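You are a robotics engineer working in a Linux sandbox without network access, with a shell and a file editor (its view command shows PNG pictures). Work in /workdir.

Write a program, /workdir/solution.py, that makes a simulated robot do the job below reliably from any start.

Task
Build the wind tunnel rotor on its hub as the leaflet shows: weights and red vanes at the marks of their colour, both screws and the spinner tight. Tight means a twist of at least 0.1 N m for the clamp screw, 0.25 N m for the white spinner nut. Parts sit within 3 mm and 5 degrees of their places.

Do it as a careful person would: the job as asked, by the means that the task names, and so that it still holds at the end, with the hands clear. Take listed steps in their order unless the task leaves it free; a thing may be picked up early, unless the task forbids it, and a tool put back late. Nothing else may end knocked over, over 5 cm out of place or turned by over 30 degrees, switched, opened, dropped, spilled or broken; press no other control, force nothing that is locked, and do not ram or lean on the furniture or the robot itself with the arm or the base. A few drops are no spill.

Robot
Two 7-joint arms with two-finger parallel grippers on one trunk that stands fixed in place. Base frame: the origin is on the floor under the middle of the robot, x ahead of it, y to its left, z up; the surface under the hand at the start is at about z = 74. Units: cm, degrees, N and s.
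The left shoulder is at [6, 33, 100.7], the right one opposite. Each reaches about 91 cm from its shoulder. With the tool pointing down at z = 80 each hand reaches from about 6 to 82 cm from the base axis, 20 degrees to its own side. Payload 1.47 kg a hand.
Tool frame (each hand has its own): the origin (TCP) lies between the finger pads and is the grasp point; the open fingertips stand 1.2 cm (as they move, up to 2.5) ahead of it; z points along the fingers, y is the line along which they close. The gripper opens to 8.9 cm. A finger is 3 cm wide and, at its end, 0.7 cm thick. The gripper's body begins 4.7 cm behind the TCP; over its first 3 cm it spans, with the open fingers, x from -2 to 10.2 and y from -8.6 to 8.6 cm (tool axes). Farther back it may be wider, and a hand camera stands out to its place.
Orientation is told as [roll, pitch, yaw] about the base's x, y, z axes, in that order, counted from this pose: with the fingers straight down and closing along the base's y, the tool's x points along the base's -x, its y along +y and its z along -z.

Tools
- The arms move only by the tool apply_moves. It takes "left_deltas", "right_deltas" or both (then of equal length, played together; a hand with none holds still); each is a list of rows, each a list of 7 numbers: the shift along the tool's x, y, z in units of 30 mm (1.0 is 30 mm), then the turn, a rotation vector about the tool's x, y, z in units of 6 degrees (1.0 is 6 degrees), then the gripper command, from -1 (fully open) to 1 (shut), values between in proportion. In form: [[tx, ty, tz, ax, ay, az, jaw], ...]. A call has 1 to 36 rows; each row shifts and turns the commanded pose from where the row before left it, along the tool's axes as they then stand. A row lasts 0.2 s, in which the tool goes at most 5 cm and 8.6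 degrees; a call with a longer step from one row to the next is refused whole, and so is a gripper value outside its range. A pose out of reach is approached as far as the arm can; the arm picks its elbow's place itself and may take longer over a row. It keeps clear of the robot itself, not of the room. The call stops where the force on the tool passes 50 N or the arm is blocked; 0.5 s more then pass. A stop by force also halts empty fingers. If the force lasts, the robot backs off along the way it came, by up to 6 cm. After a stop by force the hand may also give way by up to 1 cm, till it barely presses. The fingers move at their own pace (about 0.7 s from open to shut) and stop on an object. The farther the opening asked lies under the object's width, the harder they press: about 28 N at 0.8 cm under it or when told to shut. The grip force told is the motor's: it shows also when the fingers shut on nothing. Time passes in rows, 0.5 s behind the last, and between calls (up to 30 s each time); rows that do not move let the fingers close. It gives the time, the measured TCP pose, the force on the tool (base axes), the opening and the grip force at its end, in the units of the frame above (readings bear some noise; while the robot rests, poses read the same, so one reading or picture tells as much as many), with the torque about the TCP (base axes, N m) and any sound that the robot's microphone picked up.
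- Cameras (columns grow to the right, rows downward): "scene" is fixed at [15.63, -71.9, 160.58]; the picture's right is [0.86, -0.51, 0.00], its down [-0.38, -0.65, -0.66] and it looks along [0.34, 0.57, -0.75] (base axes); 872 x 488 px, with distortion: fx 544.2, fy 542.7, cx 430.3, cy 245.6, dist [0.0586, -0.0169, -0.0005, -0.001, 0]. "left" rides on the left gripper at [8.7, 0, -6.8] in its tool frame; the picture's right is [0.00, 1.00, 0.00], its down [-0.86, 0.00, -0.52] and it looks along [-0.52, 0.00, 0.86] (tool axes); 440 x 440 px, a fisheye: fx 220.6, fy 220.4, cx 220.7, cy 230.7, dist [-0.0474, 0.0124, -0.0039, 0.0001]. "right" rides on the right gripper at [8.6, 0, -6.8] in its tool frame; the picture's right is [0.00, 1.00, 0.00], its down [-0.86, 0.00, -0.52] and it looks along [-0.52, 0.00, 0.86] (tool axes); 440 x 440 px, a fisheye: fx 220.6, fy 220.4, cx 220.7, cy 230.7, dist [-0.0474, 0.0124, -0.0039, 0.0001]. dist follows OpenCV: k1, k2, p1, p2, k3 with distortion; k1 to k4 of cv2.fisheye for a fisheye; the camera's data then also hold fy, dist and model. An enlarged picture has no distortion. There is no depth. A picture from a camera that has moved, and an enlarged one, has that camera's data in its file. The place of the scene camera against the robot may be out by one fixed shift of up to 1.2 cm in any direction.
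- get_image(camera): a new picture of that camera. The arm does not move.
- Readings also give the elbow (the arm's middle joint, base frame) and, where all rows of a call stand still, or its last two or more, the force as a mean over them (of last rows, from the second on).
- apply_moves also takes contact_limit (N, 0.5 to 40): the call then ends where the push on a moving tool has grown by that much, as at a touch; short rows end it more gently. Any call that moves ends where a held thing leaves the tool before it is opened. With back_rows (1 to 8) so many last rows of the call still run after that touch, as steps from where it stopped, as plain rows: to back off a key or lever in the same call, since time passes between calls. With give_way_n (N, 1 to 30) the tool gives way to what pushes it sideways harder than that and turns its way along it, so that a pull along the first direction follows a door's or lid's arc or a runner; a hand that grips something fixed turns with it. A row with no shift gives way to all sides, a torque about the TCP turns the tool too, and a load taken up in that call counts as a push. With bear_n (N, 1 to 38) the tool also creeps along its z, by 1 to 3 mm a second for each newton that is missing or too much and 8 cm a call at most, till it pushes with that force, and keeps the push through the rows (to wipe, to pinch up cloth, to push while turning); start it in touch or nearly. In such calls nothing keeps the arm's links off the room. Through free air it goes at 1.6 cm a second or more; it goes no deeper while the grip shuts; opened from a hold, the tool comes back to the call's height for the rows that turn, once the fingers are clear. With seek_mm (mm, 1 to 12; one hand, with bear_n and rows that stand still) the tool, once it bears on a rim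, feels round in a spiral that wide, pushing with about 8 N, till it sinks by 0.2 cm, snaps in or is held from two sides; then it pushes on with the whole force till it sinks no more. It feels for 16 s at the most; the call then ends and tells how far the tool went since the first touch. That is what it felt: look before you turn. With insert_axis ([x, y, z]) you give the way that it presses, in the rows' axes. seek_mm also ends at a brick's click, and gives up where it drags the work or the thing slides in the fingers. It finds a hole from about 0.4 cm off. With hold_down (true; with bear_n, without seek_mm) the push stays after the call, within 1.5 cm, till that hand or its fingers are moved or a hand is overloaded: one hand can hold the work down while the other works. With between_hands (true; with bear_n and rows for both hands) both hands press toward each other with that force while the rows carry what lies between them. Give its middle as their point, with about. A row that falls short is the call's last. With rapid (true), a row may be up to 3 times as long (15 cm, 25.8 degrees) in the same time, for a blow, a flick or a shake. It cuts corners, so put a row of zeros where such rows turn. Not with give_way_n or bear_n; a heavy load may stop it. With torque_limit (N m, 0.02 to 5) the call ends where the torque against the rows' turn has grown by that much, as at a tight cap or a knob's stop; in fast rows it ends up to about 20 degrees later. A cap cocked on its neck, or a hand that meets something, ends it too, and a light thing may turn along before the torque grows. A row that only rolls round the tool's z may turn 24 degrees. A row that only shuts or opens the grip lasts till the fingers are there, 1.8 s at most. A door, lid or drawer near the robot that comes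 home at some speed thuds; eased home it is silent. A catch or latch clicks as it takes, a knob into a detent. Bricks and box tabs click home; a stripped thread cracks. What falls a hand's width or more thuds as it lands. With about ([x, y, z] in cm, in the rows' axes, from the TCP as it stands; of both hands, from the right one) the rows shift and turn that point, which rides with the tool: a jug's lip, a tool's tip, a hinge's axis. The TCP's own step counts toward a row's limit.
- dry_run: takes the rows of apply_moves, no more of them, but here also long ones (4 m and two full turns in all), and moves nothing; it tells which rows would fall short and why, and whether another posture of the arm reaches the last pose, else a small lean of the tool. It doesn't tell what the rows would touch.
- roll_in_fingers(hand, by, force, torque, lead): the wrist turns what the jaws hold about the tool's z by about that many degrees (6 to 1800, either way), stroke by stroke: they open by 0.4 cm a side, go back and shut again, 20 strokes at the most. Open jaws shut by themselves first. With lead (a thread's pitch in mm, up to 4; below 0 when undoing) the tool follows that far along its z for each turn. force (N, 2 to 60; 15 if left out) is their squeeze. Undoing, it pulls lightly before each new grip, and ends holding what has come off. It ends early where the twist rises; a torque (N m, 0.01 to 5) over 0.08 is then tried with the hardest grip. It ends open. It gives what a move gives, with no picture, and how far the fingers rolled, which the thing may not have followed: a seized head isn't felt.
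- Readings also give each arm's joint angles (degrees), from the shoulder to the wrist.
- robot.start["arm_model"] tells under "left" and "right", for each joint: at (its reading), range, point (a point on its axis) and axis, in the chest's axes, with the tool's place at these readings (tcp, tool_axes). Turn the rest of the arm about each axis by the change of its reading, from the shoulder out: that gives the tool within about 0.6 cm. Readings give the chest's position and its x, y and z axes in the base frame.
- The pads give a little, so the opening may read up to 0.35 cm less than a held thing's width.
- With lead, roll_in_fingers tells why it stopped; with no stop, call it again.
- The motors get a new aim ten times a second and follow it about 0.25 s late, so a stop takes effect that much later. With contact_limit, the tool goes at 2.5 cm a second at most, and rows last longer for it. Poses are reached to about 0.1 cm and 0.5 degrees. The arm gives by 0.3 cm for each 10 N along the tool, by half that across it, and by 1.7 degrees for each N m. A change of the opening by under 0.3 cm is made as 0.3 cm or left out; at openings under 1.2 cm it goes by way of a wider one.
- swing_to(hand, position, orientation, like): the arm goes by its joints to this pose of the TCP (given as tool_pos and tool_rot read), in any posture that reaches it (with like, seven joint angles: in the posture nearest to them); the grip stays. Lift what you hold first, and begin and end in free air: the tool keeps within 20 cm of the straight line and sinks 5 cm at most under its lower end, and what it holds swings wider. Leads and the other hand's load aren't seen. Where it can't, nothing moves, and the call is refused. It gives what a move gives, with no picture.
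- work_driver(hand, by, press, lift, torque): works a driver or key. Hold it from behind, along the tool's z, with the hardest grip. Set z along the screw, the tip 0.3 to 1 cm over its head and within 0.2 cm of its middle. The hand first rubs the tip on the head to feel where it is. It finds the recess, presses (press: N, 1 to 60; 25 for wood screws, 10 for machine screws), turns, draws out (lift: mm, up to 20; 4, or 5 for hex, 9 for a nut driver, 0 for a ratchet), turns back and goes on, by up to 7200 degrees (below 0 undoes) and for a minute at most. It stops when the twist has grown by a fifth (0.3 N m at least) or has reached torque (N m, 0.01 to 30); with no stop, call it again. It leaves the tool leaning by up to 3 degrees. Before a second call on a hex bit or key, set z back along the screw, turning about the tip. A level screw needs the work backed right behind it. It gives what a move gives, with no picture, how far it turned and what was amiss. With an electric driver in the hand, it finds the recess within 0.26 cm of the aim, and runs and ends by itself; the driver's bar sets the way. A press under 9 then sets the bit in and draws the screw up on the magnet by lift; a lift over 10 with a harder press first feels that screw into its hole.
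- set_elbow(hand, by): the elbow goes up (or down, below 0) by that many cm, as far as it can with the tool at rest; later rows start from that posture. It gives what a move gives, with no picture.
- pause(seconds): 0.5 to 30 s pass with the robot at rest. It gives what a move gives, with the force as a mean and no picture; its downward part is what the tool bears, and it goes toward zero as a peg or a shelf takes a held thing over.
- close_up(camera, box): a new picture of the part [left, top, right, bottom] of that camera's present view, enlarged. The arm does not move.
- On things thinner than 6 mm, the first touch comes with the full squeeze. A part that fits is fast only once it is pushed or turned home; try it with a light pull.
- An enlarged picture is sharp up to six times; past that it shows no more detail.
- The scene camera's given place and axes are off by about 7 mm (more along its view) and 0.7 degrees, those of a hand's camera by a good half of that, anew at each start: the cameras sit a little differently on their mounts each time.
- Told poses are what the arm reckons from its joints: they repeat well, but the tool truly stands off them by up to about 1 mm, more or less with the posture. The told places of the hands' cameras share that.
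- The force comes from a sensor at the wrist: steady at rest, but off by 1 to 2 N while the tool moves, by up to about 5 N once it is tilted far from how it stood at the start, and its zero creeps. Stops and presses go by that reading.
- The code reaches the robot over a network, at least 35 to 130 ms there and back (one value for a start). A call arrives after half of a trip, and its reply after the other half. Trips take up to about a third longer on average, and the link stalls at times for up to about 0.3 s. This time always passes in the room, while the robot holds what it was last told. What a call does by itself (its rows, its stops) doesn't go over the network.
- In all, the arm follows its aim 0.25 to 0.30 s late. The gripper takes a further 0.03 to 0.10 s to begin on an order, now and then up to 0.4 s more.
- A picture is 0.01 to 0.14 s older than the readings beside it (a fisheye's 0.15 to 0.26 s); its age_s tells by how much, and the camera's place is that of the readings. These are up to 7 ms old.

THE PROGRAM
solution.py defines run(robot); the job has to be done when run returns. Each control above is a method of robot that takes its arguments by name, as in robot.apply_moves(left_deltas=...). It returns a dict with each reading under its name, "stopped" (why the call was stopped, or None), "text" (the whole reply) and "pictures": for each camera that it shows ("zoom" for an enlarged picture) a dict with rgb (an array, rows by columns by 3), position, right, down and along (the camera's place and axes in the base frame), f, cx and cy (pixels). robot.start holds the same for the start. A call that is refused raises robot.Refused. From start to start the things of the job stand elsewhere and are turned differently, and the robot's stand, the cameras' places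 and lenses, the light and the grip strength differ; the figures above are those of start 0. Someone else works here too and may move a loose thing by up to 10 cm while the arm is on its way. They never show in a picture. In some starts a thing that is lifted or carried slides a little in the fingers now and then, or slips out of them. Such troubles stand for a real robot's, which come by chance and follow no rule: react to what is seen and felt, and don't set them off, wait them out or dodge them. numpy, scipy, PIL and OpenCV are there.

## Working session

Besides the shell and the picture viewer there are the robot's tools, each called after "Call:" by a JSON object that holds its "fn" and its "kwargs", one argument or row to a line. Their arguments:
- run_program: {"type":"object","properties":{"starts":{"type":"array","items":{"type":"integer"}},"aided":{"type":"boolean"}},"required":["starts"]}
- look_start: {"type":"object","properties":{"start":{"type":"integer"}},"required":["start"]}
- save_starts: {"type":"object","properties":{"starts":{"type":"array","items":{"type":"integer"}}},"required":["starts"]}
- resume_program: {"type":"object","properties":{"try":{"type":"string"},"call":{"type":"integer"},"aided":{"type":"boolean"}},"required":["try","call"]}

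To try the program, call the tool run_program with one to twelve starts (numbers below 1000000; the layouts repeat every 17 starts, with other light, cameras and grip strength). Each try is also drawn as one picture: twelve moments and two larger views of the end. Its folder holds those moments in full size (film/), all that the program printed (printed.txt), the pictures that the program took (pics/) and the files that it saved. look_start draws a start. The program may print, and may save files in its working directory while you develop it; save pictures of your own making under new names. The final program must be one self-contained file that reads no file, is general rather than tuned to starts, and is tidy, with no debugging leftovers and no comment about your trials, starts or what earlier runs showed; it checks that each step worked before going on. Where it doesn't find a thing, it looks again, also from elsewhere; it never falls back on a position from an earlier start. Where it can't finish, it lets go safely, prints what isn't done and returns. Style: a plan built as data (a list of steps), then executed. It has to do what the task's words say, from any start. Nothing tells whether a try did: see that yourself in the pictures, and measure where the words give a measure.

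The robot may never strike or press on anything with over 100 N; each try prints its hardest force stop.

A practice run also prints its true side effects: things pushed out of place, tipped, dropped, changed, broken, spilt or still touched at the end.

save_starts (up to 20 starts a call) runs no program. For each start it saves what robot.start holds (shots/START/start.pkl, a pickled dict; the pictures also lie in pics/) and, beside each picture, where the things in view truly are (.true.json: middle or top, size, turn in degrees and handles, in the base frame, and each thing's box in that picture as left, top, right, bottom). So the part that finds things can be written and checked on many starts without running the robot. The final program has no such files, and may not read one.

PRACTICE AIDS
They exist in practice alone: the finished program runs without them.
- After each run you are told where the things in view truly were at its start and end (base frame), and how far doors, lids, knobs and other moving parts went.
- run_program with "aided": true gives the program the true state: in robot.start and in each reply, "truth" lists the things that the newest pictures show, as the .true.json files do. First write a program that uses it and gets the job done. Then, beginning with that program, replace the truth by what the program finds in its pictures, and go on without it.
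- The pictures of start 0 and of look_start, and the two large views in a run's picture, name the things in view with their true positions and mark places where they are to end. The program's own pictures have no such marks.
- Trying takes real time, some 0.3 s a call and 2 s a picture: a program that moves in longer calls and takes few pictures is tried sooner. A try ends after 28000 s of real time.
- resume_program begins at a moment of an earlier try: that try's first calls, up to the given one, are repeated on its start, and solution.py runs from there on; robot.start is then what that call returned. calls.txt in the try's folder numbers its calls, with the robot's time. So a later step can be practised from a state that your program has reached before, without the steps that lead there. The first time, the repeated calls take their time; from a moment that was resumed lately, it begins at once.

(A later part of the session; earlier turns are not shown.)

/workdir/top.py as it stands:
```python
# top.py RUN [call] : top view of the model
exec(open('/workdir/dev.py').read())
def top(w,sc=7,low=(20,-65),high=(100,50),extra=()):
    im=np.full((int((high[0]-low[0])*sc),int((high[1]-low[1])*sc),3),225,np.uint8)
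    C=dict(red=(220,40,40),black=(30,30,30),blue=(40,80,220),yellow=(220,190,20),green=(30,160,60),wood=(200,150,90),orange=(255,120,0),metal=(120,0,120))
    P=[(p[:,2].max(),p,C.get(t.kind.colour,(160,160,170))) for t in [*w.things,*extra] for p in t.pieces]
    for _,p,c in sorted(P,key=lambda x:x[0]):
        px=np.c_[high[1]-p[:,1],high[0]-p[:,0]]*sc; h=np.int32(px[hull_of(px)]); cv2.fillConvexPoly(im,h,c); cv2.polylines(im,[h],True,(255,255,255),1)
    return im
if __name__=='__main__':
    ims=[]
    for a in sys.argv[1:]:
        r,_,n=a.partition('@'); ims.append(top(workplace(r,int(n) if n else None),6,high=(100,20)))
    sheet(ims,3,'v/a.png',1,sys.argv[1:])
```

```bash
cd /workdir && cat mock.py; cat mm.sh; cat t46.py; cat ed.py
```

```text
# kinematic mock of the whole job: mock.py N[:seed] ...
exec(open('t11.py').read().split("if __name")[0]); exec(open('top.py').read().split("if __name")[0].split('\n',2)[2])
LOG=[]
import warnings; warnings.simplefilter('ignore')
def trace(*a):
    if a[0] in('STEP','TROUBLE','no clear way','route','HIT'): LOG.append(a)
class Mock:
    class Refused(Exception): pass
    def __init__(s,w): s.w=w; s.R=dict(w.arms[0].reading); s.cmd={a.name:a.pose for a in w.arms}; s.rows=0; s.calls=0; s.high=[]; s.worst=9; s.parks=0
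    def set(s,a,p,q):
        s.cmd[a.name]=p; R=s.R=dict(s.R,stopped=None,text='twist torque asked for'); n=a.name
        R[n+'_tool_pos']=p[:3,3]; R[n+'_tool_rot']=Rotation.from_matrix(p[:3,:3]@DOWN).as_euler('xyz',degrees=True); R[n+'_joint angles']=q; return R
    def apply_moves(s,left_deltas=None,right_deltas=None,**o):
        a=s.w.arms[left_deltas is None]; rows=left_deltas or right_deltas; p=s.cmd[a.name]; path=[]; s.calls+=1; s.rows+=len(rows)
        for r in rows:
            assert norm(r[:3])*3<5 and norm(r[3:6])*6<8.6,r
            p=p@pose(np.array(r[:3])*3,rotm(np.array(r[3:6])*6)); path.append(p)
        Q=list(a.chain.track(a.joints,path)); q=Q[-1]; things=s.w.obstacles()+s.w.other(a).bulk
        c=clearance(things,FOREARM.skin,map(a.chain.forearm,Q),5); s.worst=min(s.worst,c)
        if c<0: trace('HIT','forearm',c)
        if any((x<a.chain.limits[:,0]-13).any() or (x>a.chain.limits[:,1]+13).any() for x in Q): trace('HIT','limit',np.max(Q,0).round(),np.min(Q,0).round())
        if gap(a.chain.forward(q)[0],p)[0]>1: trace('HIT','short',p[:3,3])
        if not o and len(rows)>5:
            c=clearance(things,a.skin,path[1:-2])
            if c<0: trace('HIT','hand',round(c,2),path[0][:3,3].round(),p[:3,3].round())
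        if a.load and a.load.kind.radius<2.4: s.high+=[put(x@inv(a.grip.tool),a.load.kind.corners)[:,2].min()-74 for x in path]
        R=s.set(a,p,q); R[a.name+'_gripper_width']=max((1-r[6])/2*FULL_OPENING,a.grip.width if a.load else 0); return R
    def swing_to(s,hand,position,orientation,like): a=s.w.arms[hand=='right']; s.parks+=1; return s.set(a,a.home,np.array(like))
    def work_driver(s,hand,**k): a=s.w.arms[hand=='right']; return s.set(a,moved(a.pose,(a.hub[2,3]+BIT_HOME-a.load.where[2,3])*EZ),a.joints)
    def roll_in_fingers(s,hand,**k): a=s.w.arms[hand=='right']; R=s.set(a,a.pose,a.joints); R[hand+'_gripper_width']=6.2; return R
def close_up(arm,points,border=0):
    v=type('V',(),{})(); v.tool=arm.pose; v.eye=put(arm.pose,arm.camera[:3,3]); return v
Arm.close_up=close_up
def fit(views,features,guess,*a,**k): return guess,.9
def sink(arm,h,gently=0): arm.feel(at_height(arm.aim,h),step=.3); return 0.
Arm.sink=sink
_feel=Arm.feel
Arm.feel=lambda a,g,force=4.,*r,**k:.8 if force==6 else _feel(a,g,force,*r,**k)
def close_on(s,arm,thing,grip): arm.load,arm.grip=thing,grip; arm.open(0)
Handler.close_on=close_on
def set_down(s,arm,where):
    goal=where@arm.grip.tool; s.travel(arm,moved(goal,4*EZ)); arm.feel(goal); s.let_go(arm); LOG.append(('aside',))
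Handler.set_down=set_down
def examine(s,kind,place,*a):
    if len(s.look_round(place,15+1.7*kind.radius,kind.radius+2.5))<2: trace('HIT','no views',kind.name,place)
def make_sure(s,t,*a): s.things.remove(t); examine(s,t.kind,t.middle); s.things.append(Thing(t.kind,t.where,1,True)); return s.things[-1]
Workplace.make_sure=make_sure
Workplace.take_stock=lambda s:None
def aim_driver(s,arm,screw,head): s.travel(arm,moved(head,2.5*EZ)@arm.grip.tool); s.check_load(arm); arm.move(moved(head,.7*EZ)@arm.grip.tool)
Job.aim_driver=aim_driver
_cl=Handler.check_load; RNG=np.random.default_rng(0)
Handler.check_load=lambda s,arm,t=False:_cl(s,arm,RNG.random()<.2)
def shuffle(w,rng,amount):
    """moves the big things a little and scatters the loose parts"""
    held={id(t):[p for p in w.things if SLOTS.get(p.kind,(0,))[0] is t.kind and any(gap(t.where@s,p.where)[0]<.6 for s in SLOTS[p.kind][1])] for t in w.things}
    inside=sum(held.values(),[])
    for t in w.things*2:
        for _ in range(0 if t in inside else 30):
            c=pose(t.middle); big=not SPARE_GRIPS.get(t.kind)
            m=pose(ray(rng.uniform(0,360),rng.uniform(0,amount*(.4 if big else 1))))@c@turn(z=rng.uniform(-1,1)*(8 if big and t.kind is not HUB else 180))@inv(c)
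            G=[t]+held[id(t)]; O=[o for o in w.things if o not in G]; p=put(m,t.middle)
            if (big or 29<p[0] and min(norm((p-a.chain.shoulder)[:2]) for a in w.arms)<80) and all(clearance(O,g.kind.skin,[m@g.where],floor=0)>.4 and clearance([Thing(g.kind,m@g.where)],np.vstack([carried(x.where,x.kind.skin) for x in O if x.kind.radius<4]),[np.eye(4)],floor=0)>.4 for g in G):
                for g in G: g.where=m@g.where
                break
def job(n,seed=0):
    w=cell(n); rng=np.random.default_rng(seed*17+n)
    for k,c in STOCK:
        for _ in range(c-len(w.loose(k))): w.things.append(Thing(k,pose(w.free_places(None,(45,20),5,1)[0]-74*EZ)@k.rests[0]))
    if 0<seed<100: shuffle(w,rng,7)
    if seed>=100:
        for k in (NUT,DRIVER)[:seed//100]:
            t=w.loose(k)[0]; p=t.middle if k is NUT else w.free_places(t,t.middle[:2],12.5,1)[0]; r=turn(z=rng.uniform(0,360))@k.rests[0]; t.where=moved(r,(p-put(r,k.middle))*(1,1,0))
    for a in w.arms: w.hub=a.hub=w.things[0].where
    for t in w.things: t.sure=tilt_of(t.where)<1 and t.kind not in(CLAMP,DRIVER)
    r=Mock(w)
    for a in w.arms: a.robot=r
    return w,r
def play(a):
    n,_,seed=a.partition(':'); w,r=job(int(n),int(seed or 0)); LOG.clear(); T=time.time()
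    w.unfold(); plan=make_plan(w.hub,[0,1]); 
    with contextlib.redirect_stdout(None): execute(r,w,plan)
    step=''; out=[]
    for l in LOG:
        if l[0]=='STEP': step=l[1][4:]
        elif l[0] not in('route','aside'): out.append(f"{step}: "+' '.join(('%.2f'%x if isinstance(x,float) else str(x)) for x in l[2 if l[0]=='TROUBLE' else 0:]))
    left=[s.name for s in plan if not s.check(w,s.kind,s.seat)]
    print(a,'FAIL '+left[0] if left else 'ok','%ds'%(time.time()-T),'calls',r.calls,'rows',r.rows,'swings',r.parks,'aside',LOG.count(('aside',)),'forearm %.1f'%r.worst,'high',np.percentile(r.high,[50,90]).round(),*['\n    %s x%d'%x for x in list(Counter(out).items())[:5]],flush=True)
    if left: cv2.imwrite('v/m_%s.png'%a.replace(':','_'),top(w,4,(20,-85),(105,55))[:,:,::-1])
    return w
if __name__=='__main__':
    for a in sys.argv[1:]: play(a)
#!/bin/bash
# runs the mock on two cores
printf '%s\n' "$@" | OMP_NUM_THREADS=1 OPENBLAS_NUM_THREADS=1 xargs -P2 -n1 python3 mock.py 2>&1 | cut -c1-200 | awk "!s[\$0]++" | head -60
import re,glob,sys
for f in sorted(sum((glob.glob(f'runs/{r}_*/log.txt') for r in sys.argv[1:]),[])):
    kind=None; ho=None
    for l in open(f):
        m=re.match(r'\[(\d+) .*? (p\d+)\] (.*)',l)
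        if not m: continue
        n,p,t=m.groups(); t=re.sub(' +',' ',t.replace('np.float64',''))
        if t.startswith('route'): kind=t.split()[1]; rt=t[t.index('] [')+2:]; ho=None
        if kind!='screw': continue
        if t.startswith('handover'): ho=1; print('\n'+f.split('/')[1],n,p,rt[2:18],t[9:],end=' ')
        elif ho and t.startswith(('width','load')): print('|',t[:32],end=' ')
def sub(f,a,b,n=1):
    import glob
    f=glob.glob('/workdir/src/%s_*'%f)[0] if isinstance(f,int) else f
    s=open(f).read(); assert a in s,(f,a); open(f,'w').write(s.replace(a,b) if n==0 else s.replace(a,b,n))
def cut(f,a,b,new):
    """replaces from a up to (not including) b"""
    import glob
    f=glob.glob('/workdir/src/%s_*'%f)[0] if isinstance(f,int) else f
    s=open(f).read(); i=s.index(a); j=s.index(b,i+1) if b else len(s); open(f,'w').write(s[:i]+new+s[j:])
```

```bash
cd /workdir && sed -n 600,720p runs/033_start56/calls.txt | cut -c1-200 | awk '{printf "%s | ", $0} NR%4==0{print ""}'; tail -8 runs/033_start59/calls.txt; ls runs/033_start59/pics | tail -6; cat runs/033_start59/pics/$(ls runs/033_start59/pics | grep json | tail -1)
cat > solution.py <<'E'
def run(robot):
    print(robot.start['text'])
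    for c in ('left','right','scene'): robot.get_image(camera=c)
E
```

```text
600 1323.5 s close_up | 601 1325.2 s apply_moves | 602 1326.0 s apply_moves | 603 1326.1 s close_up | 
604 1330.2 s apply_moves | 605 1331.0 s apply_moves | 606 1331.1 s close_up | 607 1337.5 s apply_moves | 
608 1337.6 s close_up | 609 1341.8 s apply_moves | 610 1341.9 s close_up | 611 1343.6 s apply_moves | 
612 1345.3 s apply_moves | 613 1352.9 s apply_moves | 614 1356.8 s apply_moves | 615 1356.8 s close_up | 
616 1356.9 s close_up | 617 1361.2 s apply_moves | 618 1362.0 s apply_moves | 619 1363.7 s apply_moves | 
620 1365.3 s apply_moves | 621 1369.3 s apply_moves | 622 1371.7 s apply_moves | 623 1375.0 s apply_moves | 
624 1376.4 s apply_moves | 625 1378.0 s apply_moves | 626 1383.2 s apply_moves | 627 1388.3 s apply_moves | 
628 1389.1 s apply_moves | 629 1389.2 s close_up | 630 1390.7 s apply_moves | 631 1391.5 s apply_moves | 
632 1391.6 s close_up | 633 1398.8 s apply_moves | 634 1399.7 s apply_moves | 635 1399.8 s close_up | 
636 1406.8 s apply_moves | 637 1410.4 s swing_to | 638 1415.5 s apply_moves | 639 1415.5 s close_up | 
640 1419.5 s apply_moves | 641 1419.6 s close_up | 642 1421.1 s apply_moves | 643 1422.7 s apply_moves | 
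644 1426.7 s apply_moves | 645 1431.1 s apply_moves | 646 1431.2 s close_up | 647 1431.3 s close_up | 
648 1435.9 s apply_moves | 649 1441.9 s apply_moves | 650 1443.4 s apply_moves | 651 1445.2 s apply_moves | 
652 1446.8 s apply_moves | 653 1451.7 s apply_moves | 654 1454.3 s apply_moves | 655 1457.7 s apply_moves | 
656 1459.1 s apply_moves | 657 1460.8 s apply_moves | 658 1465.9 s apply_moves | 659 1471.0 s apply_moves | 
660 1471.8 s apply_moves | 661 1471.9 s close_up | 662 1473.6 s apply_moves | 663 1474.4 s apply_moves | 
664 1474.5 s close_up | 665 1480.3 s apply_moves | 666 1481.1 s apply_moves | 667 1481.2 s close_up | 
668 1485.1 s apply_moves | 669 1485.2 s close_up | 670 1489.5 s apply_moves | 671 1489.6 s close_up | 
672 1491.2 s apply_moves | 673 1492.9 s apply_moves | 674 1500.0 s apply_moves | 675 1504.1 s apply_moves | 
676 1504.1 s close_up | 677 1504.2 s close_up | 678 1508.4 s apply_moves | 679 1510.3 s apply_moves | 
680 1512.1 s apply_moves | 681 1513.7 s apply_moves | 682 1518.3 s apply_moves | 683 1526.5 s apply_moves | 
684 1534.8 s apply_moves | 685 1535.7 s apply_moves | 686 1537.0 s apply_moves | 687 1545.1 s apply_moves | 
688 1553.0 s apply_moves | 689 1553.8 s apply_moves | 690 1555.4 s apply_moves | 691 1557.7 s apply_moves | 
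692 1558.5 s apply_moves | 693 1560.2 s apply_moves | 694 1562.3 s apply_moves | 695 1563.1 s apply_moves | 
696 1564.3 s apply_moves | 697 1565.7 s apply_moves | 698 1567.5 s apply_moves | 699 1572.1 s apply_moves | 
914 2004.4 s apply_moves
915 2006.1 s apply_moves
916 2010.6 s apply_moves
917 2012.8 s apply_moves
918 2014.0 s apply_moves
919 2015.4 s apply_moves
920 2017.2 s apply_moves
921 2021.8 s apply_moves
958_zoom.json
958_zoom.png
964_zoom.json
964_zoom.png
965_zoom.json
965_zoom.png
{"position": [45.09, 7.84, 95.13], "right": [-1.0, 0.0026, 0.0011], "down": [0.0022, 0.9594, -0.2821], "along": [-0.0017, -0.2821, -0.9594], "f": 1279.6, "cx": 236.4, "cy": 74.7, "age_s": 0.237}
```

Call:
{"fn": "resume_program", "kwargs": {
  "try": "033_start59",
  "call": 907
}}

```text
start 59: the program ran to its end; ended at 1987 s after 3 calls; force stops 0; side effects: rig screw1 is still touched; picture: runs/034_start59/film.png
truly, at the start (base frame, cm): brass balance weight middle [44.1, 11.2, 75.4], turned -48.0 degrees; brass balance weight middle [55.9, -2.2, 76.0], turned -76.0 degrees; blue balance weight middle [38.5, -4.0, 75.4], turned 50.0 degrees; blue balance weight middle [40.9, -24.4, 75.4], turned 118.0 degrees; steel dowel pin middle [58.0, 6.9, 76.8], turned -76.0 degrees; steel dowel pin middle [59.0, 2.9, 76.8], turned -76.0 degrees; black rotor vane middle [43.9, -55.1, 76.6], turned -107.0 degrees; black rotor vane middle [56.0, -58.7, 76.6], turned -107.0 degrees; red gauge vane middle [35.2, -37.9, 75.1], turned 122.0 degrees; black rotor vane middle [47.9, -56.3, 76.6], turned -107.0 degrees; black rotor vane middle [60.4, -62.0, 76.3], turned 78.0 degrees; black rotor vane middle [39.9, -53.9, 76.6], turned -107.0 degrees;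 red gauge vane middle [53.2, -41.8, 75.1], turned 140.0 degrees; black rotor vane middle [31.8, -51.5, 76.6], turned -107.0 degrees; rotor clamp disc middle [82.4, 19.4, 75.0], turned -152.0 degrees; yellow power ring middle [59.4, -15.7, 74.9], turned 85.0 degrees
truly, at the end (base frame, cm): blue balance weight middle [50.6, -24.1, 80.4], turned 29.0 degrees; blue balance weight middle [55.6, -25.2, 80.4], turned -18.0 degrees; steel dowel pin middle [49.0, -26.3, 81.2], turned 144.0 degrees; steel dowel pin middle [56.0, -28.0, 81.2], turned -112.0 degrees; black rotor vane middle [43.5, -20.7, 80.6], turned 144.0 degrees; black rotor vane middle [54.3, -38.1, 80.6], turned -81.0 degrees; red gauge vane middle [41.6, -29.0, 80.6], turned -170.0 degrees; black rotor vane middle [59.0, -18.1, 80.6], turned 54.0 degrees; black rotor vane middle [61.6, -33.6, 80.6], turned -35.0 degrees; black rotor vane middle [50.7, -16.2, 80.6], turned 100.0 degrees; red gauge vane middle [63.5, -25.3, 80.6], turned 9.0 degrees; black rotor vane middle [46.1, -36.1, 80.6], turned -126.0 degrees; rotor clamp disc middle [52.5, -27.1, 83.0], turned -105.0 degrees; yellow power ring middle [44.0, 0.1, 74.9], turned 176.0 degrees; green radio ring middle [75.9, -3.8, 74.7], turned -97.0 degrees; clamp screw middle [60.0, -1.2, 75.9], turned -76.0 degrees
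time_s: 1986.3
left_tool_pos: [44.95, 17.6, 78.79]
left_tool_rot: [0.1, 47.6, 89.9]
left_force: [0.8, 1.7, -0.7]
left_wrist_torque: [-0.21, 0.04, -0.09]
left_gripper_width: 0.48
left_gripper_force: 26.3
left_joint angles: [-4.2, 15.6, 6.8, 138.8, 68.7, 50.2, -145.6]
left_elbow: [18.9, 33.32, 127.48]
right_tool_pos: [33.0, -45.03, 113.99]
right_tool_rot: [0.1, 0.0, 160.2]
right_force: [-0.2, -1.5, -0.4]
right_wrist_torque: [0.2, -0.03, -0.01]
right_gripper_width: 0.0
right_gripper_force: 22.9
right_joint angles: [-17.3, -33.1, -4.3, 118.2, -2.4, 94.8, -1.2]
right_elbow: [-5.19, -29.91, 128.1]
left joints allow a turn about the tool's z of: [30.0, -320.0]
chest position: [-0.02, 0.0, 100.71]
chest axes: [[1.0, 0.0, 0.0], [0.0, 1.0, 0.0], [0.0, 0.0, 1.0]]
```

```bash
cd /workdir && ls runs/034_start59/pics | tail; python3 - <<'E'
import cv2,glob,numpy as np
fs=sorted(glob.glob('runs/034_start59/pics/*.png'))[-3:]
ims=[cv2.imread(f) for f in fs]; print(fs)
ims=[cv2.resize(i,None,fx=640/i.shape[0],fy=640/i.shape[0]) for i in ims]
cv2.imwrite('v/a.png',np.hstack([ims[0],ims[2]]))
E
```

```text
973_left.json
973_left.png
974_right.json
974_right.png
975_scene.json
975_scene.png
['runs/034_start59/pics/973_left.png', 'runs/034_start59/pics/974_right.png', 'runs/034_start59/pics/975_scene.png']
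```

View /workdir/v/a.png

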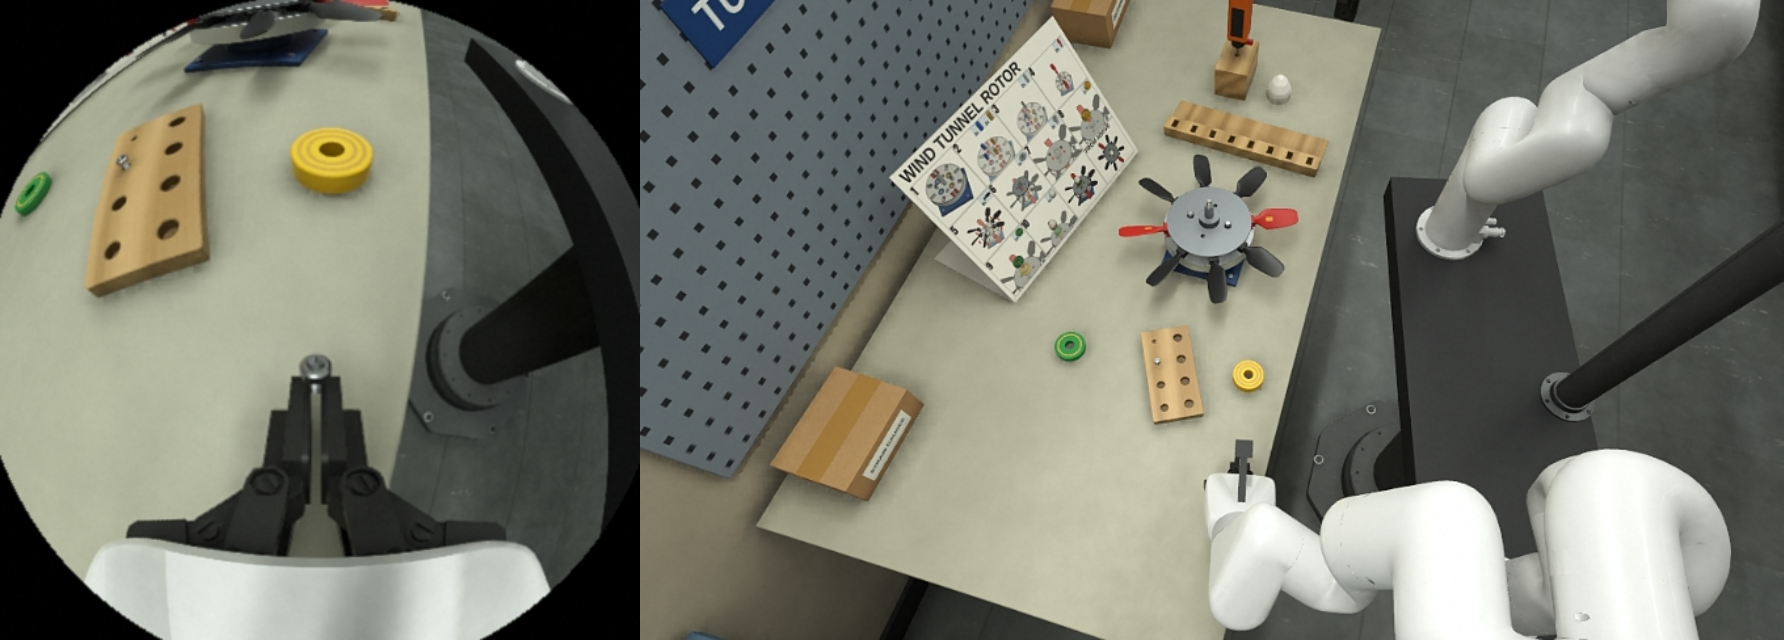

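```bash
cd /workdir && python3 t46.py 024 025 026 032 | cut -c1-260; cat zp.py; cat pk.py; cat dev.py
```

```text
024_start16 608 p128 'left', 0.58, 0. [-0.07 -0.27 -0.17] [1.55 1.36 0.03] 0.90 | width 1.08 1.08 | load [-0.08 0.02 -0.13] 0.00 0.6 
024_start3 551 p118 'left', 0.58, 1. [0.05 0.21 0.22] [-0.77 -0.14 -0.03] 0.93 | width 0.00 1.08 
024_start3 580 p125 'left', 0.58, 1. [ 0.09 -0.02 0.06] [-2.53 0.67 -0.09] 0.82 | width 1.08 1.08 | load [-0.03 0.05 -0.01] 0.00 0.9 
024_start6 730 p175 'left', 0.58, 0. [ 0.01 -0.01 -0.12] [ 0.49 -1.67 0.02] 0.98 | width 1.07 1.08 | load [-0.02 -0.03 -0.03] 0.00 0. 
024_start7 669 p142 'left', 0.58, 0. [-0.1 0.01 0.14] [ 0.66 -0.29 -0.09] 0.95 | width 1.04 1.08 | load [-0.01 -0.02 0. ] 0.00 0.91 
024_start8 596 p126 'left', 0.58, (1 [-0.14 -0.03 -0.04] [1.76 2.17 0.09] 0.76 | width 1.06 1.08 | load [-0.03 0.02 -0.02] 0.00 0.9 
025_start19 750 p167 'left', 0.58, (0 [ 0.02 -0.02 -0.04] [-0.03 0.48 0.08] 0.99 | width 1.08 1.08 | load [-0.03 0.06 -0.05] 0.00 1.0 
025_start22 755 p164 'left', 0.58, (0 [ 0.05 -0.01 -0.03] [3.22 0.04 0.09] 0.94 | width 1.04 1.08 | load [-0. 0.01 0.01] 0.00 0.90 
025_start23 610 p129 'left', 0.58, 0. [ 0.13 0.02 -0.13] [ 0.93 -0.39 0.07] 0.78 | width 1.08 1.08 | load [-0.02 0.02 -0.02] 0.00 0.6 
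025_start24 674 p153 'left', 0.58, 0. [-0.07 -0.29 -0.11] [-0.1 1.62 0.01] 0.95 | width 1.09 1.08 | load [-0.01 0.05 -0.02] 0.00 0.9 
025_start25 612 p130 'left', 0.58, 0. [ 0.01 -0.04 0.01] [-2.03 -0.07 0.04] 0.84 | width 1.03 1.08 | load [-0.06 0.03 -0.05] 0.00 0.9 
026_start33 739 p163 'left', 0.58, 0. [-0.13 -0.47 -0.37] [ 2.09 0.52 -0.07] 0.95 | width 1.03 1.08 | load [-0. -0.05 0. ] 0.00 0.69 
026_start36 562 p119 'left', 0.58, (0 [-0.03 0.03 -0.09] [-0.45 1.19 0.03] 0.95 | width 1.09 1.08 | load [-0.02 0.07 -0.04] 0.00 0.8 
026_start37 649 p138 'left', 0.58, 1. [-0.11 -0.1 -0.05] [ 2.57 -0.27 0.04] 0.80 | width 1.04 1.08 | load [ 0.02 -0.01 0.04] 0.00 1.0 
026_start39 622 p128 'left', 0.58, (0 [-0.03 -0.15 0.04] [ 0.47 0.92 -0.08] 0.90 | width 1.03 1.08 | load [ 0. -0. 0.01] 0.00 0.76 
026_start40 569 p118 'left', 0.58, 0. [ 0. 0.18 -0.04] [-0.07 0.24 0.05] 0.93 | width 1.09 1.08 | load [-0.02 -0.02 -0.03] 0.00 0. 
026_start41 655 p139 'left', 0.58, (0 [0.07 0.1 0.03] [ 1.21 -0.1 0.03] 0.87 | width 0.00 1.08 
026_start41 687 p146 'right', 0.58, 0 [ 0.09 -0.18 -0.14] [1.52 0.76 0.05] 0.88 | width 1.08 1.08 | load [-0.05 0.06 -0.08] 0.00 0.7 
026_start42 589 p126 'left', 0.58, (0 [-0.14 -0.03 -0.16] [0.8 0.3 0.01] 0.85 | width 1.04 1.08 | load [ 0. 0.01 -0. ] 0.00 0.94 
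032_start48 651 p135 'right', 0.58, 0 [ 0.09 0.04 -0.02] [ 1.06 -0.08 -0.17] 0.95 | width 1.07 1.08 | load [0.01 0.02 0.02] 0.00 0.76 
032_start50 652 p147 'right', 0.58, 0 [ 0.03 0.13 -0.03] [-1.87 0.2 0.03] 0.84 | width 1.03 1.08 | load [-0.07 0.02 -0.09] 0.00 0.8 
032_start53 590 p119 'left', 0.58, (0 [-0.06 -0.01 -0.01] [2.68 1.73 0.04] 0.86 | width 1.07 1.08 | load [-0.03 0.05 -0.04] 0.00 0.8 
032_start54 712 p160 'left', 0.58, 1. [ 0.05 -0.05 -0.03] [ 2.19 -2.93 0.04] 0.96 | width 1.06 1.08 | load [-0.03 0.02 -0.03] 0.00 0.8 
# zp.py RUN from_call to_call [cols] [size]: the zoom pictures of a stripped run
import sys,glob,json,cv2,numpy as np
run,a,b=sys.argv[1],int(sys.argv[2]),int(sys.argv[3]); cols=int(sys.argv[4]) if len(sys.argv)>4 else 6; S=int(sys.argv[5]) if len(sys.argv)>5 else 210
calls=[int(l.split()[0]) for l in open(f'runs/{run}/calls.txt') if 'close_up' in l]
fs=sorted(glob.glob(f'runs/{run}/pics/*_zoom.png'),key=lambda f:int(f.split('/')[-1].split('_')[0])); print(len(calls),len(fs))
ims=[]
for c,f in zip(calls[-len(fs):],fs):
    if a<=c<=b:
        j=json.load(open(f[:-3]+'json')); im=cv2.resize(cv2.imread(f),(S,S),interpolation=cv2.INTER_AREA)
        cv2.putText(im,f"{c} "+' '.join('%.0f'%x for x in j['position']),(2,12),0,.42,(255,0,255),1); ims.append(im)
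while len(ims)%cols: ims.append(ims[0]*0)
cv2.imwrite('v/a.png',np.vstack([np.hstack(ims[i:i+cols]) for i in range(0,len(ims),cols)]))
# pk.py run:idx,idx run:idx ... [cols] [scale]
exec(open('/workdir/dev.py').read())
def shot(run,idx):
    S=pickle.load(open(f'/workdir/runs/{run}/shots.pkl','rb')); pickle.dump([S[i] for i in idx],open('/tmp/_s.pkl','wb')); return load('/tmp/_s.pkl')
def ids(s): return [i for p in s.split(',') for i in range(int(p.split('-')[0]),int(p.split('-')[-1])+1)]
if __name__=='__main__':
    ims=[];L=[]; o=[float(a) for a in sys.argv[1:] if ':' not in a]
    for a in sys.argv[1:]:
        if ':' in a:
            r,s=a.split(':')
            for i,v in zip(ids(s),shot(r,ids(s))): ims.append(draw(v,[(KINDS[k],p) for k,p in v.extra['fits']],1)); L.append(f'{r[9:]}:{i} '+v.tag[-22:])
    sheet(ims,int(o[0]) if o else 4,'v/a.png',o[1] if len(o)>1 else .7,L)
import glob,pickle,sys
for _f in sorted(glob.glob('/workdir/src/*.py')): exec(compile(open(_f).read(),_f,'exec'))
yaw_of=lambda m:heading(m[:3,0])
from scipy.optimize import least_squares
np.set_printoptions(precision=3,suppress=True,linewidth=150)
def load(path):
    out=[]
    for s in pickle.load(open(path,'rb')):
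        t=s['told']
        v=View(dict(rgb=cv2.imdecode(s['png'],1),right=t[:3,0],down=t[:3,1],along=t[:3,2],position=t[:3,3],f=s['f'][0],fy=s['f'][1],cx=s['centre'][0],cy=s['centre'][1],model=s['model'],dist=s['dist']))
        v.tag=s['tag']; v.tool=s['tool']; v.hand=s['hand']; v.mount=s['mount']; v.width=s['width']; v.q=s['q']; v.extra=s
        if s.get('fix') is not None: v.correct(s['fix'])
        if 'balance' in s: v.balance=s['balance']; v.fingers=placed(v.tool,finger_pieces(v.width)+[PALM])
        out.append(v)
    return out
def sheet(ims,nc,out,sc=1,labels=None):
    ims=[cv2.resize(np.ascontiguousarray(i),None,fx=sc,fy=sc,interpolation=cv2.INTER_AREA if sc<1 else cv2.INTER_CUBIC) for i in ims]
    ims=[cv2.cvtColor(i,cv2.COLOR_GRAY2RGB) if i.ndim==2 else i for i in ims]
    for k,i in enumerate(ims): cv2.putText(i,str(k if labels is None else labels[k]),(3,13),0,0.45,(255,0,255),1)
    H=max(i.shape[0] for i in ims); W=max(i.shape[1] for i in ims)
    ims=[cv2.copyMakeBorder(i,0,H-i.shape[0],0,W-i.shape[1],0) for i in ims]
    while len(ims)%nc: ims.append(np.zeros_like(ims[0]))
    cv2.imwrite(out,np.vstack([np.hstack(ims[i:i+nc]) for i in range(0,len(ims),nc)])[:,:,::-1])
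class Fake:
    def __init__(s,n): s.start=pickle.load(open(f'/workdir/shots/{n}/start.pkl','rb'))
def survey_of(n,tag='survey'):
    al=load(f'/workdir/data/s{n}.pkl')
    for h in ('left','right'):
        b=white_balance([v for v in al if v.hand==h and v.tag.startswith('survey')])
        for v in al:
            if v.hand==h: v.balance=b; v.fingers=placed(v.tool,finger_pieces(v.width)+[PALM])
    return [v for v in al if v.tag.startswith(tag)]
import json,time
def truth_of(n):
    T={}
    for f in glob.glob(f'/workdir/shots/{n%17}/pics/*.true.json'):
        for t in json.load(open(f))['things']: T[tuple(t['centre'])]=t
    return list(T.values())
KINDS={k.name:k for k in globals().values() if isinstance(k,Kind)}
def draw(v,things,sc=2,col=(0,255,0),feat=True):
    im=cv2.resize(v.rgb,None,fx=sc,fy=sc,interpolation=cv2.INTER_CUBIC)
    for k,w in things:
        for shape,_ in (k.features if feat else [(k.shape,0)]):
            p,_=outline(v,shape,w,3.0)
            for q in v.project(put(w,p)):
                if v.shows(q): cv2.circle(im,tuple(np.int32(((q+.5)*sc-.5)*4)),2,col,-1,cv2.LINE_AA,2)
    return im
def world_of(n): return [Thing(KINDS[a],b) for a,b in pickle.load(open(f'/workdir/data/w{n}.pkl','rb'))]

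def trace(*a): print(*a)
def note(*a): pass
def states(run): return pickle.load(open(f'/workdir/runs/{run}/states.pkl','rb'))
def workplace(run,n=None,cls=None):
    S=states(run); r=Fake(0); r.start=S.pop('start'); s=S[n or max(S)]; w=(cls or globals().get('Job',Workplace))(r)
    src=open('/workdir/exp/common.py').read(); exec(src[src.index('def restore'):src.index('STATES={}')],globals()); restore(w,s); return w
def show(run,idx,nc=4,out='v/a.png',sc=1):
    vs=load(f'/workdir/runs/{run}/shots.pkl'); idx=[i for i in idx if i<len(vs)]
    sheet([draw(vs[i],[(KINDS[k],p) for k,p in vs[i].extra['fits']],1) for i in idx],nc,out,sc,['%d %s'%(i,vs[i].tag[-30:]) for i in idx])
```

```bash
cd /workdir && python3 pk.py 026_start33:161-162 024_start16:126-127 025_start24:151-152 024_start3:116-117 026_start41:137-138 032_start53:117-118 025_start19:165-166 026_start36:117-118 6 0.6; python3 -c "
import cv2;print(cv2.imread('/workdir/v/a.png').shape)"
```

```text
(792, 1584, 3)
```

View /workdir/v/a.png

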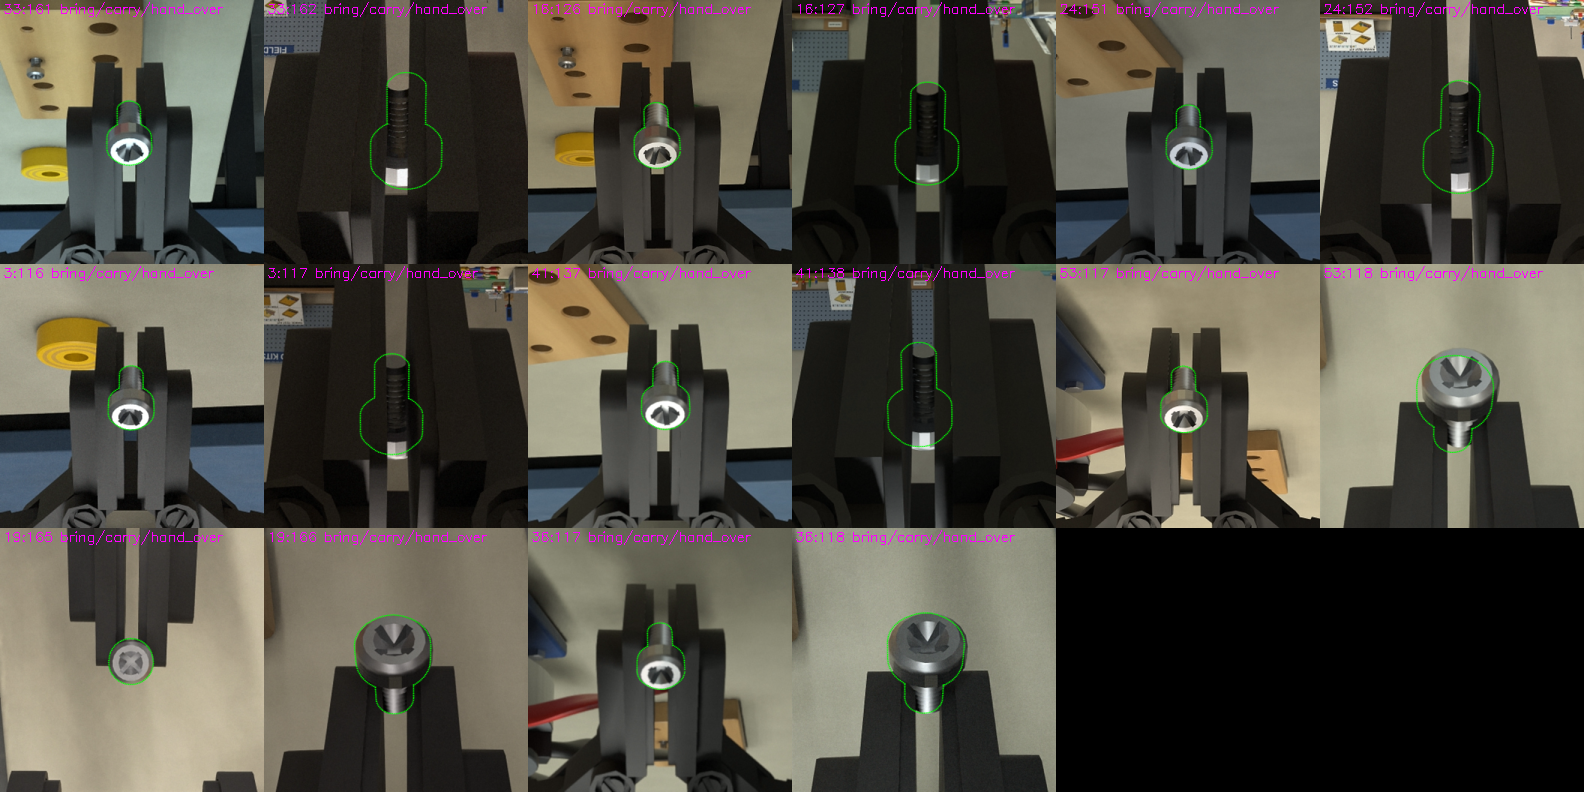

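Call:
{"fn": "resume_program", "kwargs": {
  "try": "033_start56",
  "call": 684
}}

```text
start 56: the program ran to its end; ended at 1535 s after 3 calls; force stops 2, the hardest at 60 N; side effects: rig screw1 is still touched; rig vane2 is still touched; picture: runs/035_start56/film.png
truly, at the start (base frame, cm): brass balance weight middle [43.3, 22.0, 75.4], turned -14.0 degrees; brass balance weight middle [52.8, 15.1, 76.0], turned -60.0 degrees; blue balance weight middle [50.7, 18.7, 76.0], turned -60.0 degrees; blue balance weight middle [48.2, -1.3, 75.4], turned -54.0 degrees; steel dowel pin middle [52.2, 24.5, 76.8], turned -60.0 degrees; steel dowel pin middle [54.3, 20.9, 76.8], turned -60.0 degrees; black rotor vane middle [58.6, -39.7, 76.6], turned -90.0 degrees; black rotor vane middle [71.2, -39.5, 76.6], turned -90.0 degrees; red gauge vane middle [50.2, -39.7, 76.6], turned -90.0 degrees; black rotor vane middle [62.8, -39.6, 76.6], turned -90.0 degrees; black rotor vane middle [79.1, -37.4, 74.9], turned 87.0 degrees; black rotor vane middle [54.4, -39.7, 76.6], turned -90.0 degrees; red gauge vane middle [71.9, -27.6, 75.1], turned -163.0 degrees; black rotor vane middle [44.9, -44.5, 75.2], turned -91.0 degrees; rotor clamp disc middle [72.5, 5.5, 75.0], turned 77.0 degrees; yellow power ring middle [75.5, 21.6, 74.9], turned 35.0 degrees
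truly, at the end (base frame, cm): brass balance weight middle [57.9, -15.4, 80.4], turned 39.0 degrees; steel dowel pin middle [56.9, -12.9, 81.2], turned 9.0 degrees; steel dowel pin middle [64.0, -12.8, 81.2], turned -21.0 degrees; black rotor vane middle [56.1, -2.6, 80.6], turned 113.0 degrees; black rotor vane middle [56.3, -23.1, 80.6], turned -112.0 degrees; red gauge vane middle [50.2, -17.2, 80.4], turned -157.0 degrees; black rotor vane middle [64.6, -2.6, 80.6], turned 68.0 degrees; black rotor vane middle [64.8, -23.1, 80.6], turned -67.0 degrees; black rotor vane middle [50.2, -8.7, 80.6], turned 158.0 degrees; red gauge vane middle [70.7, -8.5, 80.6], turned 23.0 degrees; black rotor vane middle [70.7, -17.0, 80.6], turned -22.0 degrees; rotor clamp disc middle [60.5, -12.8, 83.2], turned -89.0 degrees; yellow power ring middle [75.5, 21.6, 74.9], turned 35.0 degrees; green radio ring middle [73.5, 35.3, 74.7], turned 44.0 degrees; clamp screw middle [56.4, 17.2, 75.9], turned -60.0 degrees; clamp screw middle [45.0, -13.1, 80.9], turned -96.0 degrees
time_s: 1534.8
left_tool_pos: [33.0, 45.0, 113.94]
left_tool_rot: [0.1, -0.2, -160.0]
left_force: [-0.3, -0.4, -0.5]
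left_wrist_torque: [0.04, -0.06, -0.02]
left_gripper_width: 0.0
left_gripper_force: 22.6
left_joint angles: [-14.1, -33.1, -6.4, 118.2, -3.4, 94.9, 0.2]
left_elbow: [-5.41, 30.7, 128.09]
right_tool_pos: [44.87, -15.69, 80.54]
right_tool_rot: [-4.2, -56.4, 93.3]
right_force: [-2.1, 1.2, 5.8]
right_wrist_torque: [-0.23, -0.07, -0.04]
right_gripper_width: 0.48
right_gripper_force: 26.0
right_joint angles: [-8.8, 16.2, 9.8, 139.1, 75.0, 56.6, 27.3]
right_elbow: [19.09, -34.1, 127.4]
right joints allow a turn about the tool's z of: [140.0, -200.0]
chest position: [-0.02, 0.01, 100.71]
chest axes: [[1.0, 0.0, 0.0001], [0.0, 1.0, -0.0001], [-0.0001, 0.0001, 1.0]]
stops so far: 3, the hardest at 60 N
stopped in row 33 (right hand): the force on the tool passed its limit at 60 N (the readings are from after the stop); the commanded pose is now the measured one
```

```bash
cd /workdir && cat src/27_world.py; sed -n 1,70p src/25_models.py; python3 - <<'E'
import cv2,glob,numpy as np
fs=sorted(glob.glob('runs/035_start56/pics/*.png'))[-3:]
ims=[cv2.imread(f) for f in fs]; print(fs)
ims=[cv2.resize(i,None,fx=560/i.shape[0],fy=560/i.shape[0]) for i in ims]
cv2.imwrite('v/a.png',np.hstack([ims[1],ims[2]]))
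E
```

```text
# ------------------------------------------------------- things, clearance

def planes_of(piece):
    return np.unique(np.round(ConvexHull(piece).equations, 3), axis=0)


def middle_of(pieces):
    corners = np.vstack(pieces)
    return (corners.min(0) + corners.max(0)) / 2


def skin(pieces, spacing, extra=0.0):
    """Points all over these pieces; the fourth column is the extra room that each asks for."""
    points = []
    for piece in pieces:
        for a, b, c in piece[ConvexHull(piece).simplices]:
            n = math.ceil(max(norm(b - a), norm(c - a), norm(c - b)) / spacing)
            u, v = np.array([(i, j) for i in range(n + 1) for j in range(n + 1 - i)]).T / n
            points.append(a + np.outer(u, b - a) + np.outer(v, c - a))
    points = np.vstack([*pieces, *points])
    points = points[np.unique(np.round(points / (0.7 * spacing)), axis=0, return_index=True)[1]]
    return np.c_[points, np.full(len(points), extra)]


def carried(where, points):
    return np.c_[put(where, points[:, :3]), points[:, 3]]


class Kind:
    """A sort of thing.

    colour: what it is spotted by. features: the (shape, colour) pairs that its pose is fitted
    by. rests: the (roll, pitch) angles at which it can lie. mark: the part of it that shows
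    its colour as it stands, if not the whole. alike: the turns that leave it looking the same.
    """

    def __init__(self, name, shape, colour=None, features=None, rests=((0, 0),), mark=None, alike=None):
        self.name, self.shape, self.colour = name, shape, colour
        self.features = features or [(shape, colour)]
        self.mark = mark or shape
        self.alike = alike or [np.eye(4)]
        self.round = len(self.alike) > 2
        self.corners = np.vstack(shape)
        self.middle = middle_of(shape)
        self.radius = float(np.linalg.norm(self.corners - self.middle, axis=1).max())
        self.solids = [(planes_of(p), p.min(0), p.max(0)) for p in shape]
        self.rests = [self.settled(turn(y=pitch) @ turn(x=roll)) for roll, pitch in rests]

    def settled(self, where, floor=BENCH):
        """This pose, raised or lowered till the thing stands on the floor given."""
        return moved(where, (floor - put(where, self.corners)[:, 2].min()) * EZ)

    def marked(self, where):
        return placed(where, self.mark if tilt_of(where) < 10 else self.shape)

    def skin(self):
        return skin(self.shape, 0.4 + self.radius / 20)


class Thing:
    """A thing at its place. It is sure once its pose is known well enough to plan a grip by."""

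    def __init__(self, kind, where, quality=1.0, sure=False):
        self.kind, self.where, self.quality, self.sure = kind, where, quality, sure
        self.fitted = self.tight = self.shut_in = False

    @property
    def middle(self):
        return put(self.where, self.kind.middle)

    @property
    def corners(self):
        return put(self.where, self.kind.corners)

    @property
    def pieces(self):
        return placed(self.where, self.kind.shape)

    def distance(self, points, most):
        """The least distance from these points to the thing, told up to most."""
        span = most + points[:, 3].max()
        near = points[np.linalg.norm(points[:, :3] - self.middle, axis=1) < self.kind.radius + span]
        local = put(inv(self.where), near[:, :3])
        for planes, low, high in self.kind.solids if len(near) else ():
            k = ((local > low - span) & (local < high + span)).all(1)
            if k.any():
                most = min(most, ((local[k] @ planes[:, :3].T + planes[:, 3]).max(1) - near[k, 3]).min())
        return float(most)

    def hides(self, points, eye):
        """Which of these points lie in the thing, or behind it as seen from the eye."""
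        hidden = np.zeros(len(points), bool)
        sight = points - eye
        aside = np.linalg.norm(np.cross(sight, self.middle - eye), axis=1) / np.linalg.norm(sight, axis=1)
        if aside.min() < self.kind.radius:
            local = put(inv(self.where), np.vstack([eye, points]))
            for planes, _, _ in self.kind.solids:
                out = local @ planes[:, :3].T + planes[:, 3] + 0.04
                crossing = out[1:] / np.where(np.abs(out[1:] - out[0]) < 1e-9, 1e-9, out[1:] - out[0])
                enter = np.where(out[1:] > 0, np.where(out[0] > 0, 2, crossing), 0).max(1)
                leave = np.where((out[0] > 0) & (out[1:] <= 0), crossing, 1).min(1)
                hidden |= (enter < leave) & (out[0] > 0).any()
        return hidden


def clearance(things, points, poses, most=1.0, enough=-9.0, floor=BENCH):
    """The least distance from the things and the floor to points carried through the poses.

    The search ends as soon as it falls under enough.
    """
    middles = [thing.middle for thing in things]
    for where in poses:
        world = carried(where, points)
        low, high = (world[:, :3] - world[:, 3:]).min(0), (world[:, :3] + world[:, 3:]).max(0)
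        most = min(most, low[2] - floor)
        for thing, middle in zip(things, middles):
            if most >= enough and norm(middle - np.clip(middle, low, high)) < thing.kind.radius + most:
                most = thing.distance(world, most)
        if most < enough:
            break
    return most


@functools.lru_cache(maxsize=None)
def hand(opening):
    """The gripper at this opening."""
    p = finger_pieces(opening)
    kind = Kind("hand", p + HAND_BODY)
    kind.skin = np.vstack([skin(p[0:2] + p[3:5], 0.45), skin([p[2], p[5]], 0.9, 0.25), skin(HAND_BODY, 1.3, 0.45)])
    return kind


# ------------------------------------------------------------------ models

BENCH = 74.0
FULL_OPENING = 8.87


def tip_of(opening):
    """How far the fingertips stand ahead of the TCP."""
    return math.sqrt(5.47 ** 2 - (opening / 2 - 0.85) ** 2) - 2.93


def finger_pieces(opening):
    """Both fingers with their links, in the tool's frame."""
    t, y = tip_of(opening), opening / 2
    one = [box(-1.55, 1.55, y, y + 0.7, t - 4.0, t),
           box(-0.8, 0.8, y, y + 1.35, t - 4.6, t - 0.9),
           np.vstack([box(-1.45, 1.45, y + 0.3, y + 1.7, t - 4.1, t - 4.1),
                      box(-1.45, 1.45, 0.75 * y + 0.3, y + 2.0, -4.7, -4.7),
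                      box(-0.8, 0.8, y + 2, 5.35 + 0.74 * y, -4.7 - 0.55 * y, -3.5 - 0.7 * y)])]
    return one + [piece * (1, -1, 1) for piece in one]


PALM = box(-2.3, 2.4, -5.1, 5.1, -8, -4.7)
HAND_BODY = [np.vstack([box(-2.3, 2.3, -5.1, 5.1, -4.7, -4.7), box(-3.8, 3.8, -4.8, 4.8, -15, -15)]),
             box(-5.8, -3.0, -2.2, 2.2, -12, -8),
             np.vstack([box(7.3, 11, -1.3, 1.3, -9.9, -6.4), box(3, 4, -0.6, 0.6, -13, -11.5)]),
             lathe((4.6, -15), (5.0, -29), sides=8)]
FOREARM_SHAPE = [np.vstack([put(turn(x=90), lathe((4.5, -8.2), (4.5, 8.2), sides=12)), lathe((5.3, 17), sides=12)]),
                 lathe((5.3, 17), (8, 38), sides=12)]

HUB_HEIGHT = 6.6
BOLT_CIRCLE, SOCKET_CIRCLE, SWEEP = 3.6, 6.8, 16.6
SHAFT_TOP, POST_HEIGHT = 7.9, 1.4
SHAFT = [lathe((0.77, 0), (0.77, 6.35), (0.5, 6.55)), lathe((0.5, 6.5), (0.5, SHAFT_TOP))]
POST = lathe((0.62, 0), (0.62, POST_HEIGHT), sides=12)
HUB_BODY = lathe((8.4, -2.4), (8.4, 0), sides=48)
HUB_RINGS = [ray(22.5 + 90 * k, BOLT_CIRCLE) for k in range(4)]
PIN_HOLES = [ray(angle, BOLT_CIRCLE) for angle in (-22.5, 157.5)]
POSTS = [ray(angle, BOLT_CIRCLE) for angle in (67.5, 247.5)]
SOCKETS = [turn(z=45 * k) @ shift(x=SOCKET_CIRCLE) for k in range(8)]
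RED_MARKS = [box(s * 5.51, s * 8.1, u * 0.757, u * 1.542, 0, 0) for s in (1, -1) for u in (1, -1)]
HUB_MARKS = [([lathe((1.234, 0)) + p for p in HUB_RINGS], "vivid"), (RED_MARKS, "red")]

BLADE_AXIS = shift(z=0.7)


def blade_pieces():
    stations = ((1.2, 0.5, 0.45), (1.78, 0.62, 0.42), (2.47, 0.9, 0.33), (3.8, 1.91, 0.3),
                (4.84, 1.92, 0.3), (8.36, 1.64, 0.17), (9.29, 1.39, 0.13), (9.81, 0.92, 0.08))
    a = np.radians(np.arange(0, 360, 22.5))
    cuts = [put(shift(x, 0, 0.7) @ turn(x=blade_twist(x)), np.c_[0 * a, c * np.cos(a), t * np.sin(a)])
            for x, c, t in stations]
    return [np.vstack(cuts[:2]), np.vstack(cuts[1:3]), np.vstack(cuts[2:])]


def blade_twist(x):
    return 38.3 - 2.76 * (x - 1.3)


# A vane's origin is under the middle of its root block; x runs to the tip.
BLOCK = soft_box(-1.2, 1.2, -0.9, 0.9, 0, 1.38, 0.07)
TENON = np.vstack([box(-0.9, 0.9, -0.5, 0.5, -1.66, 0), box(-0.75, 0.75, -0.35, 0.35, -1.81, 0)])
BLADE = blade_pieces()
VANE = [BLOCK, TENON, *BLADE]

# Round parts have their origin in the middle of their foot.
WEIGHT = [lathe((0.6, 0), (0.7, 0.1), (0.7, 2.7), (0.6, 2.8))]
PIN = [lathe((0.45, 0), (0.6, 0.18), (0.6, 4.22), (0.45, 4.4))]
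['runs/035_start56/pics/746_left.png', 'runs/035_start56/pics/747_right.png', 'runs/035_start56/pics/748_scene.png']
```

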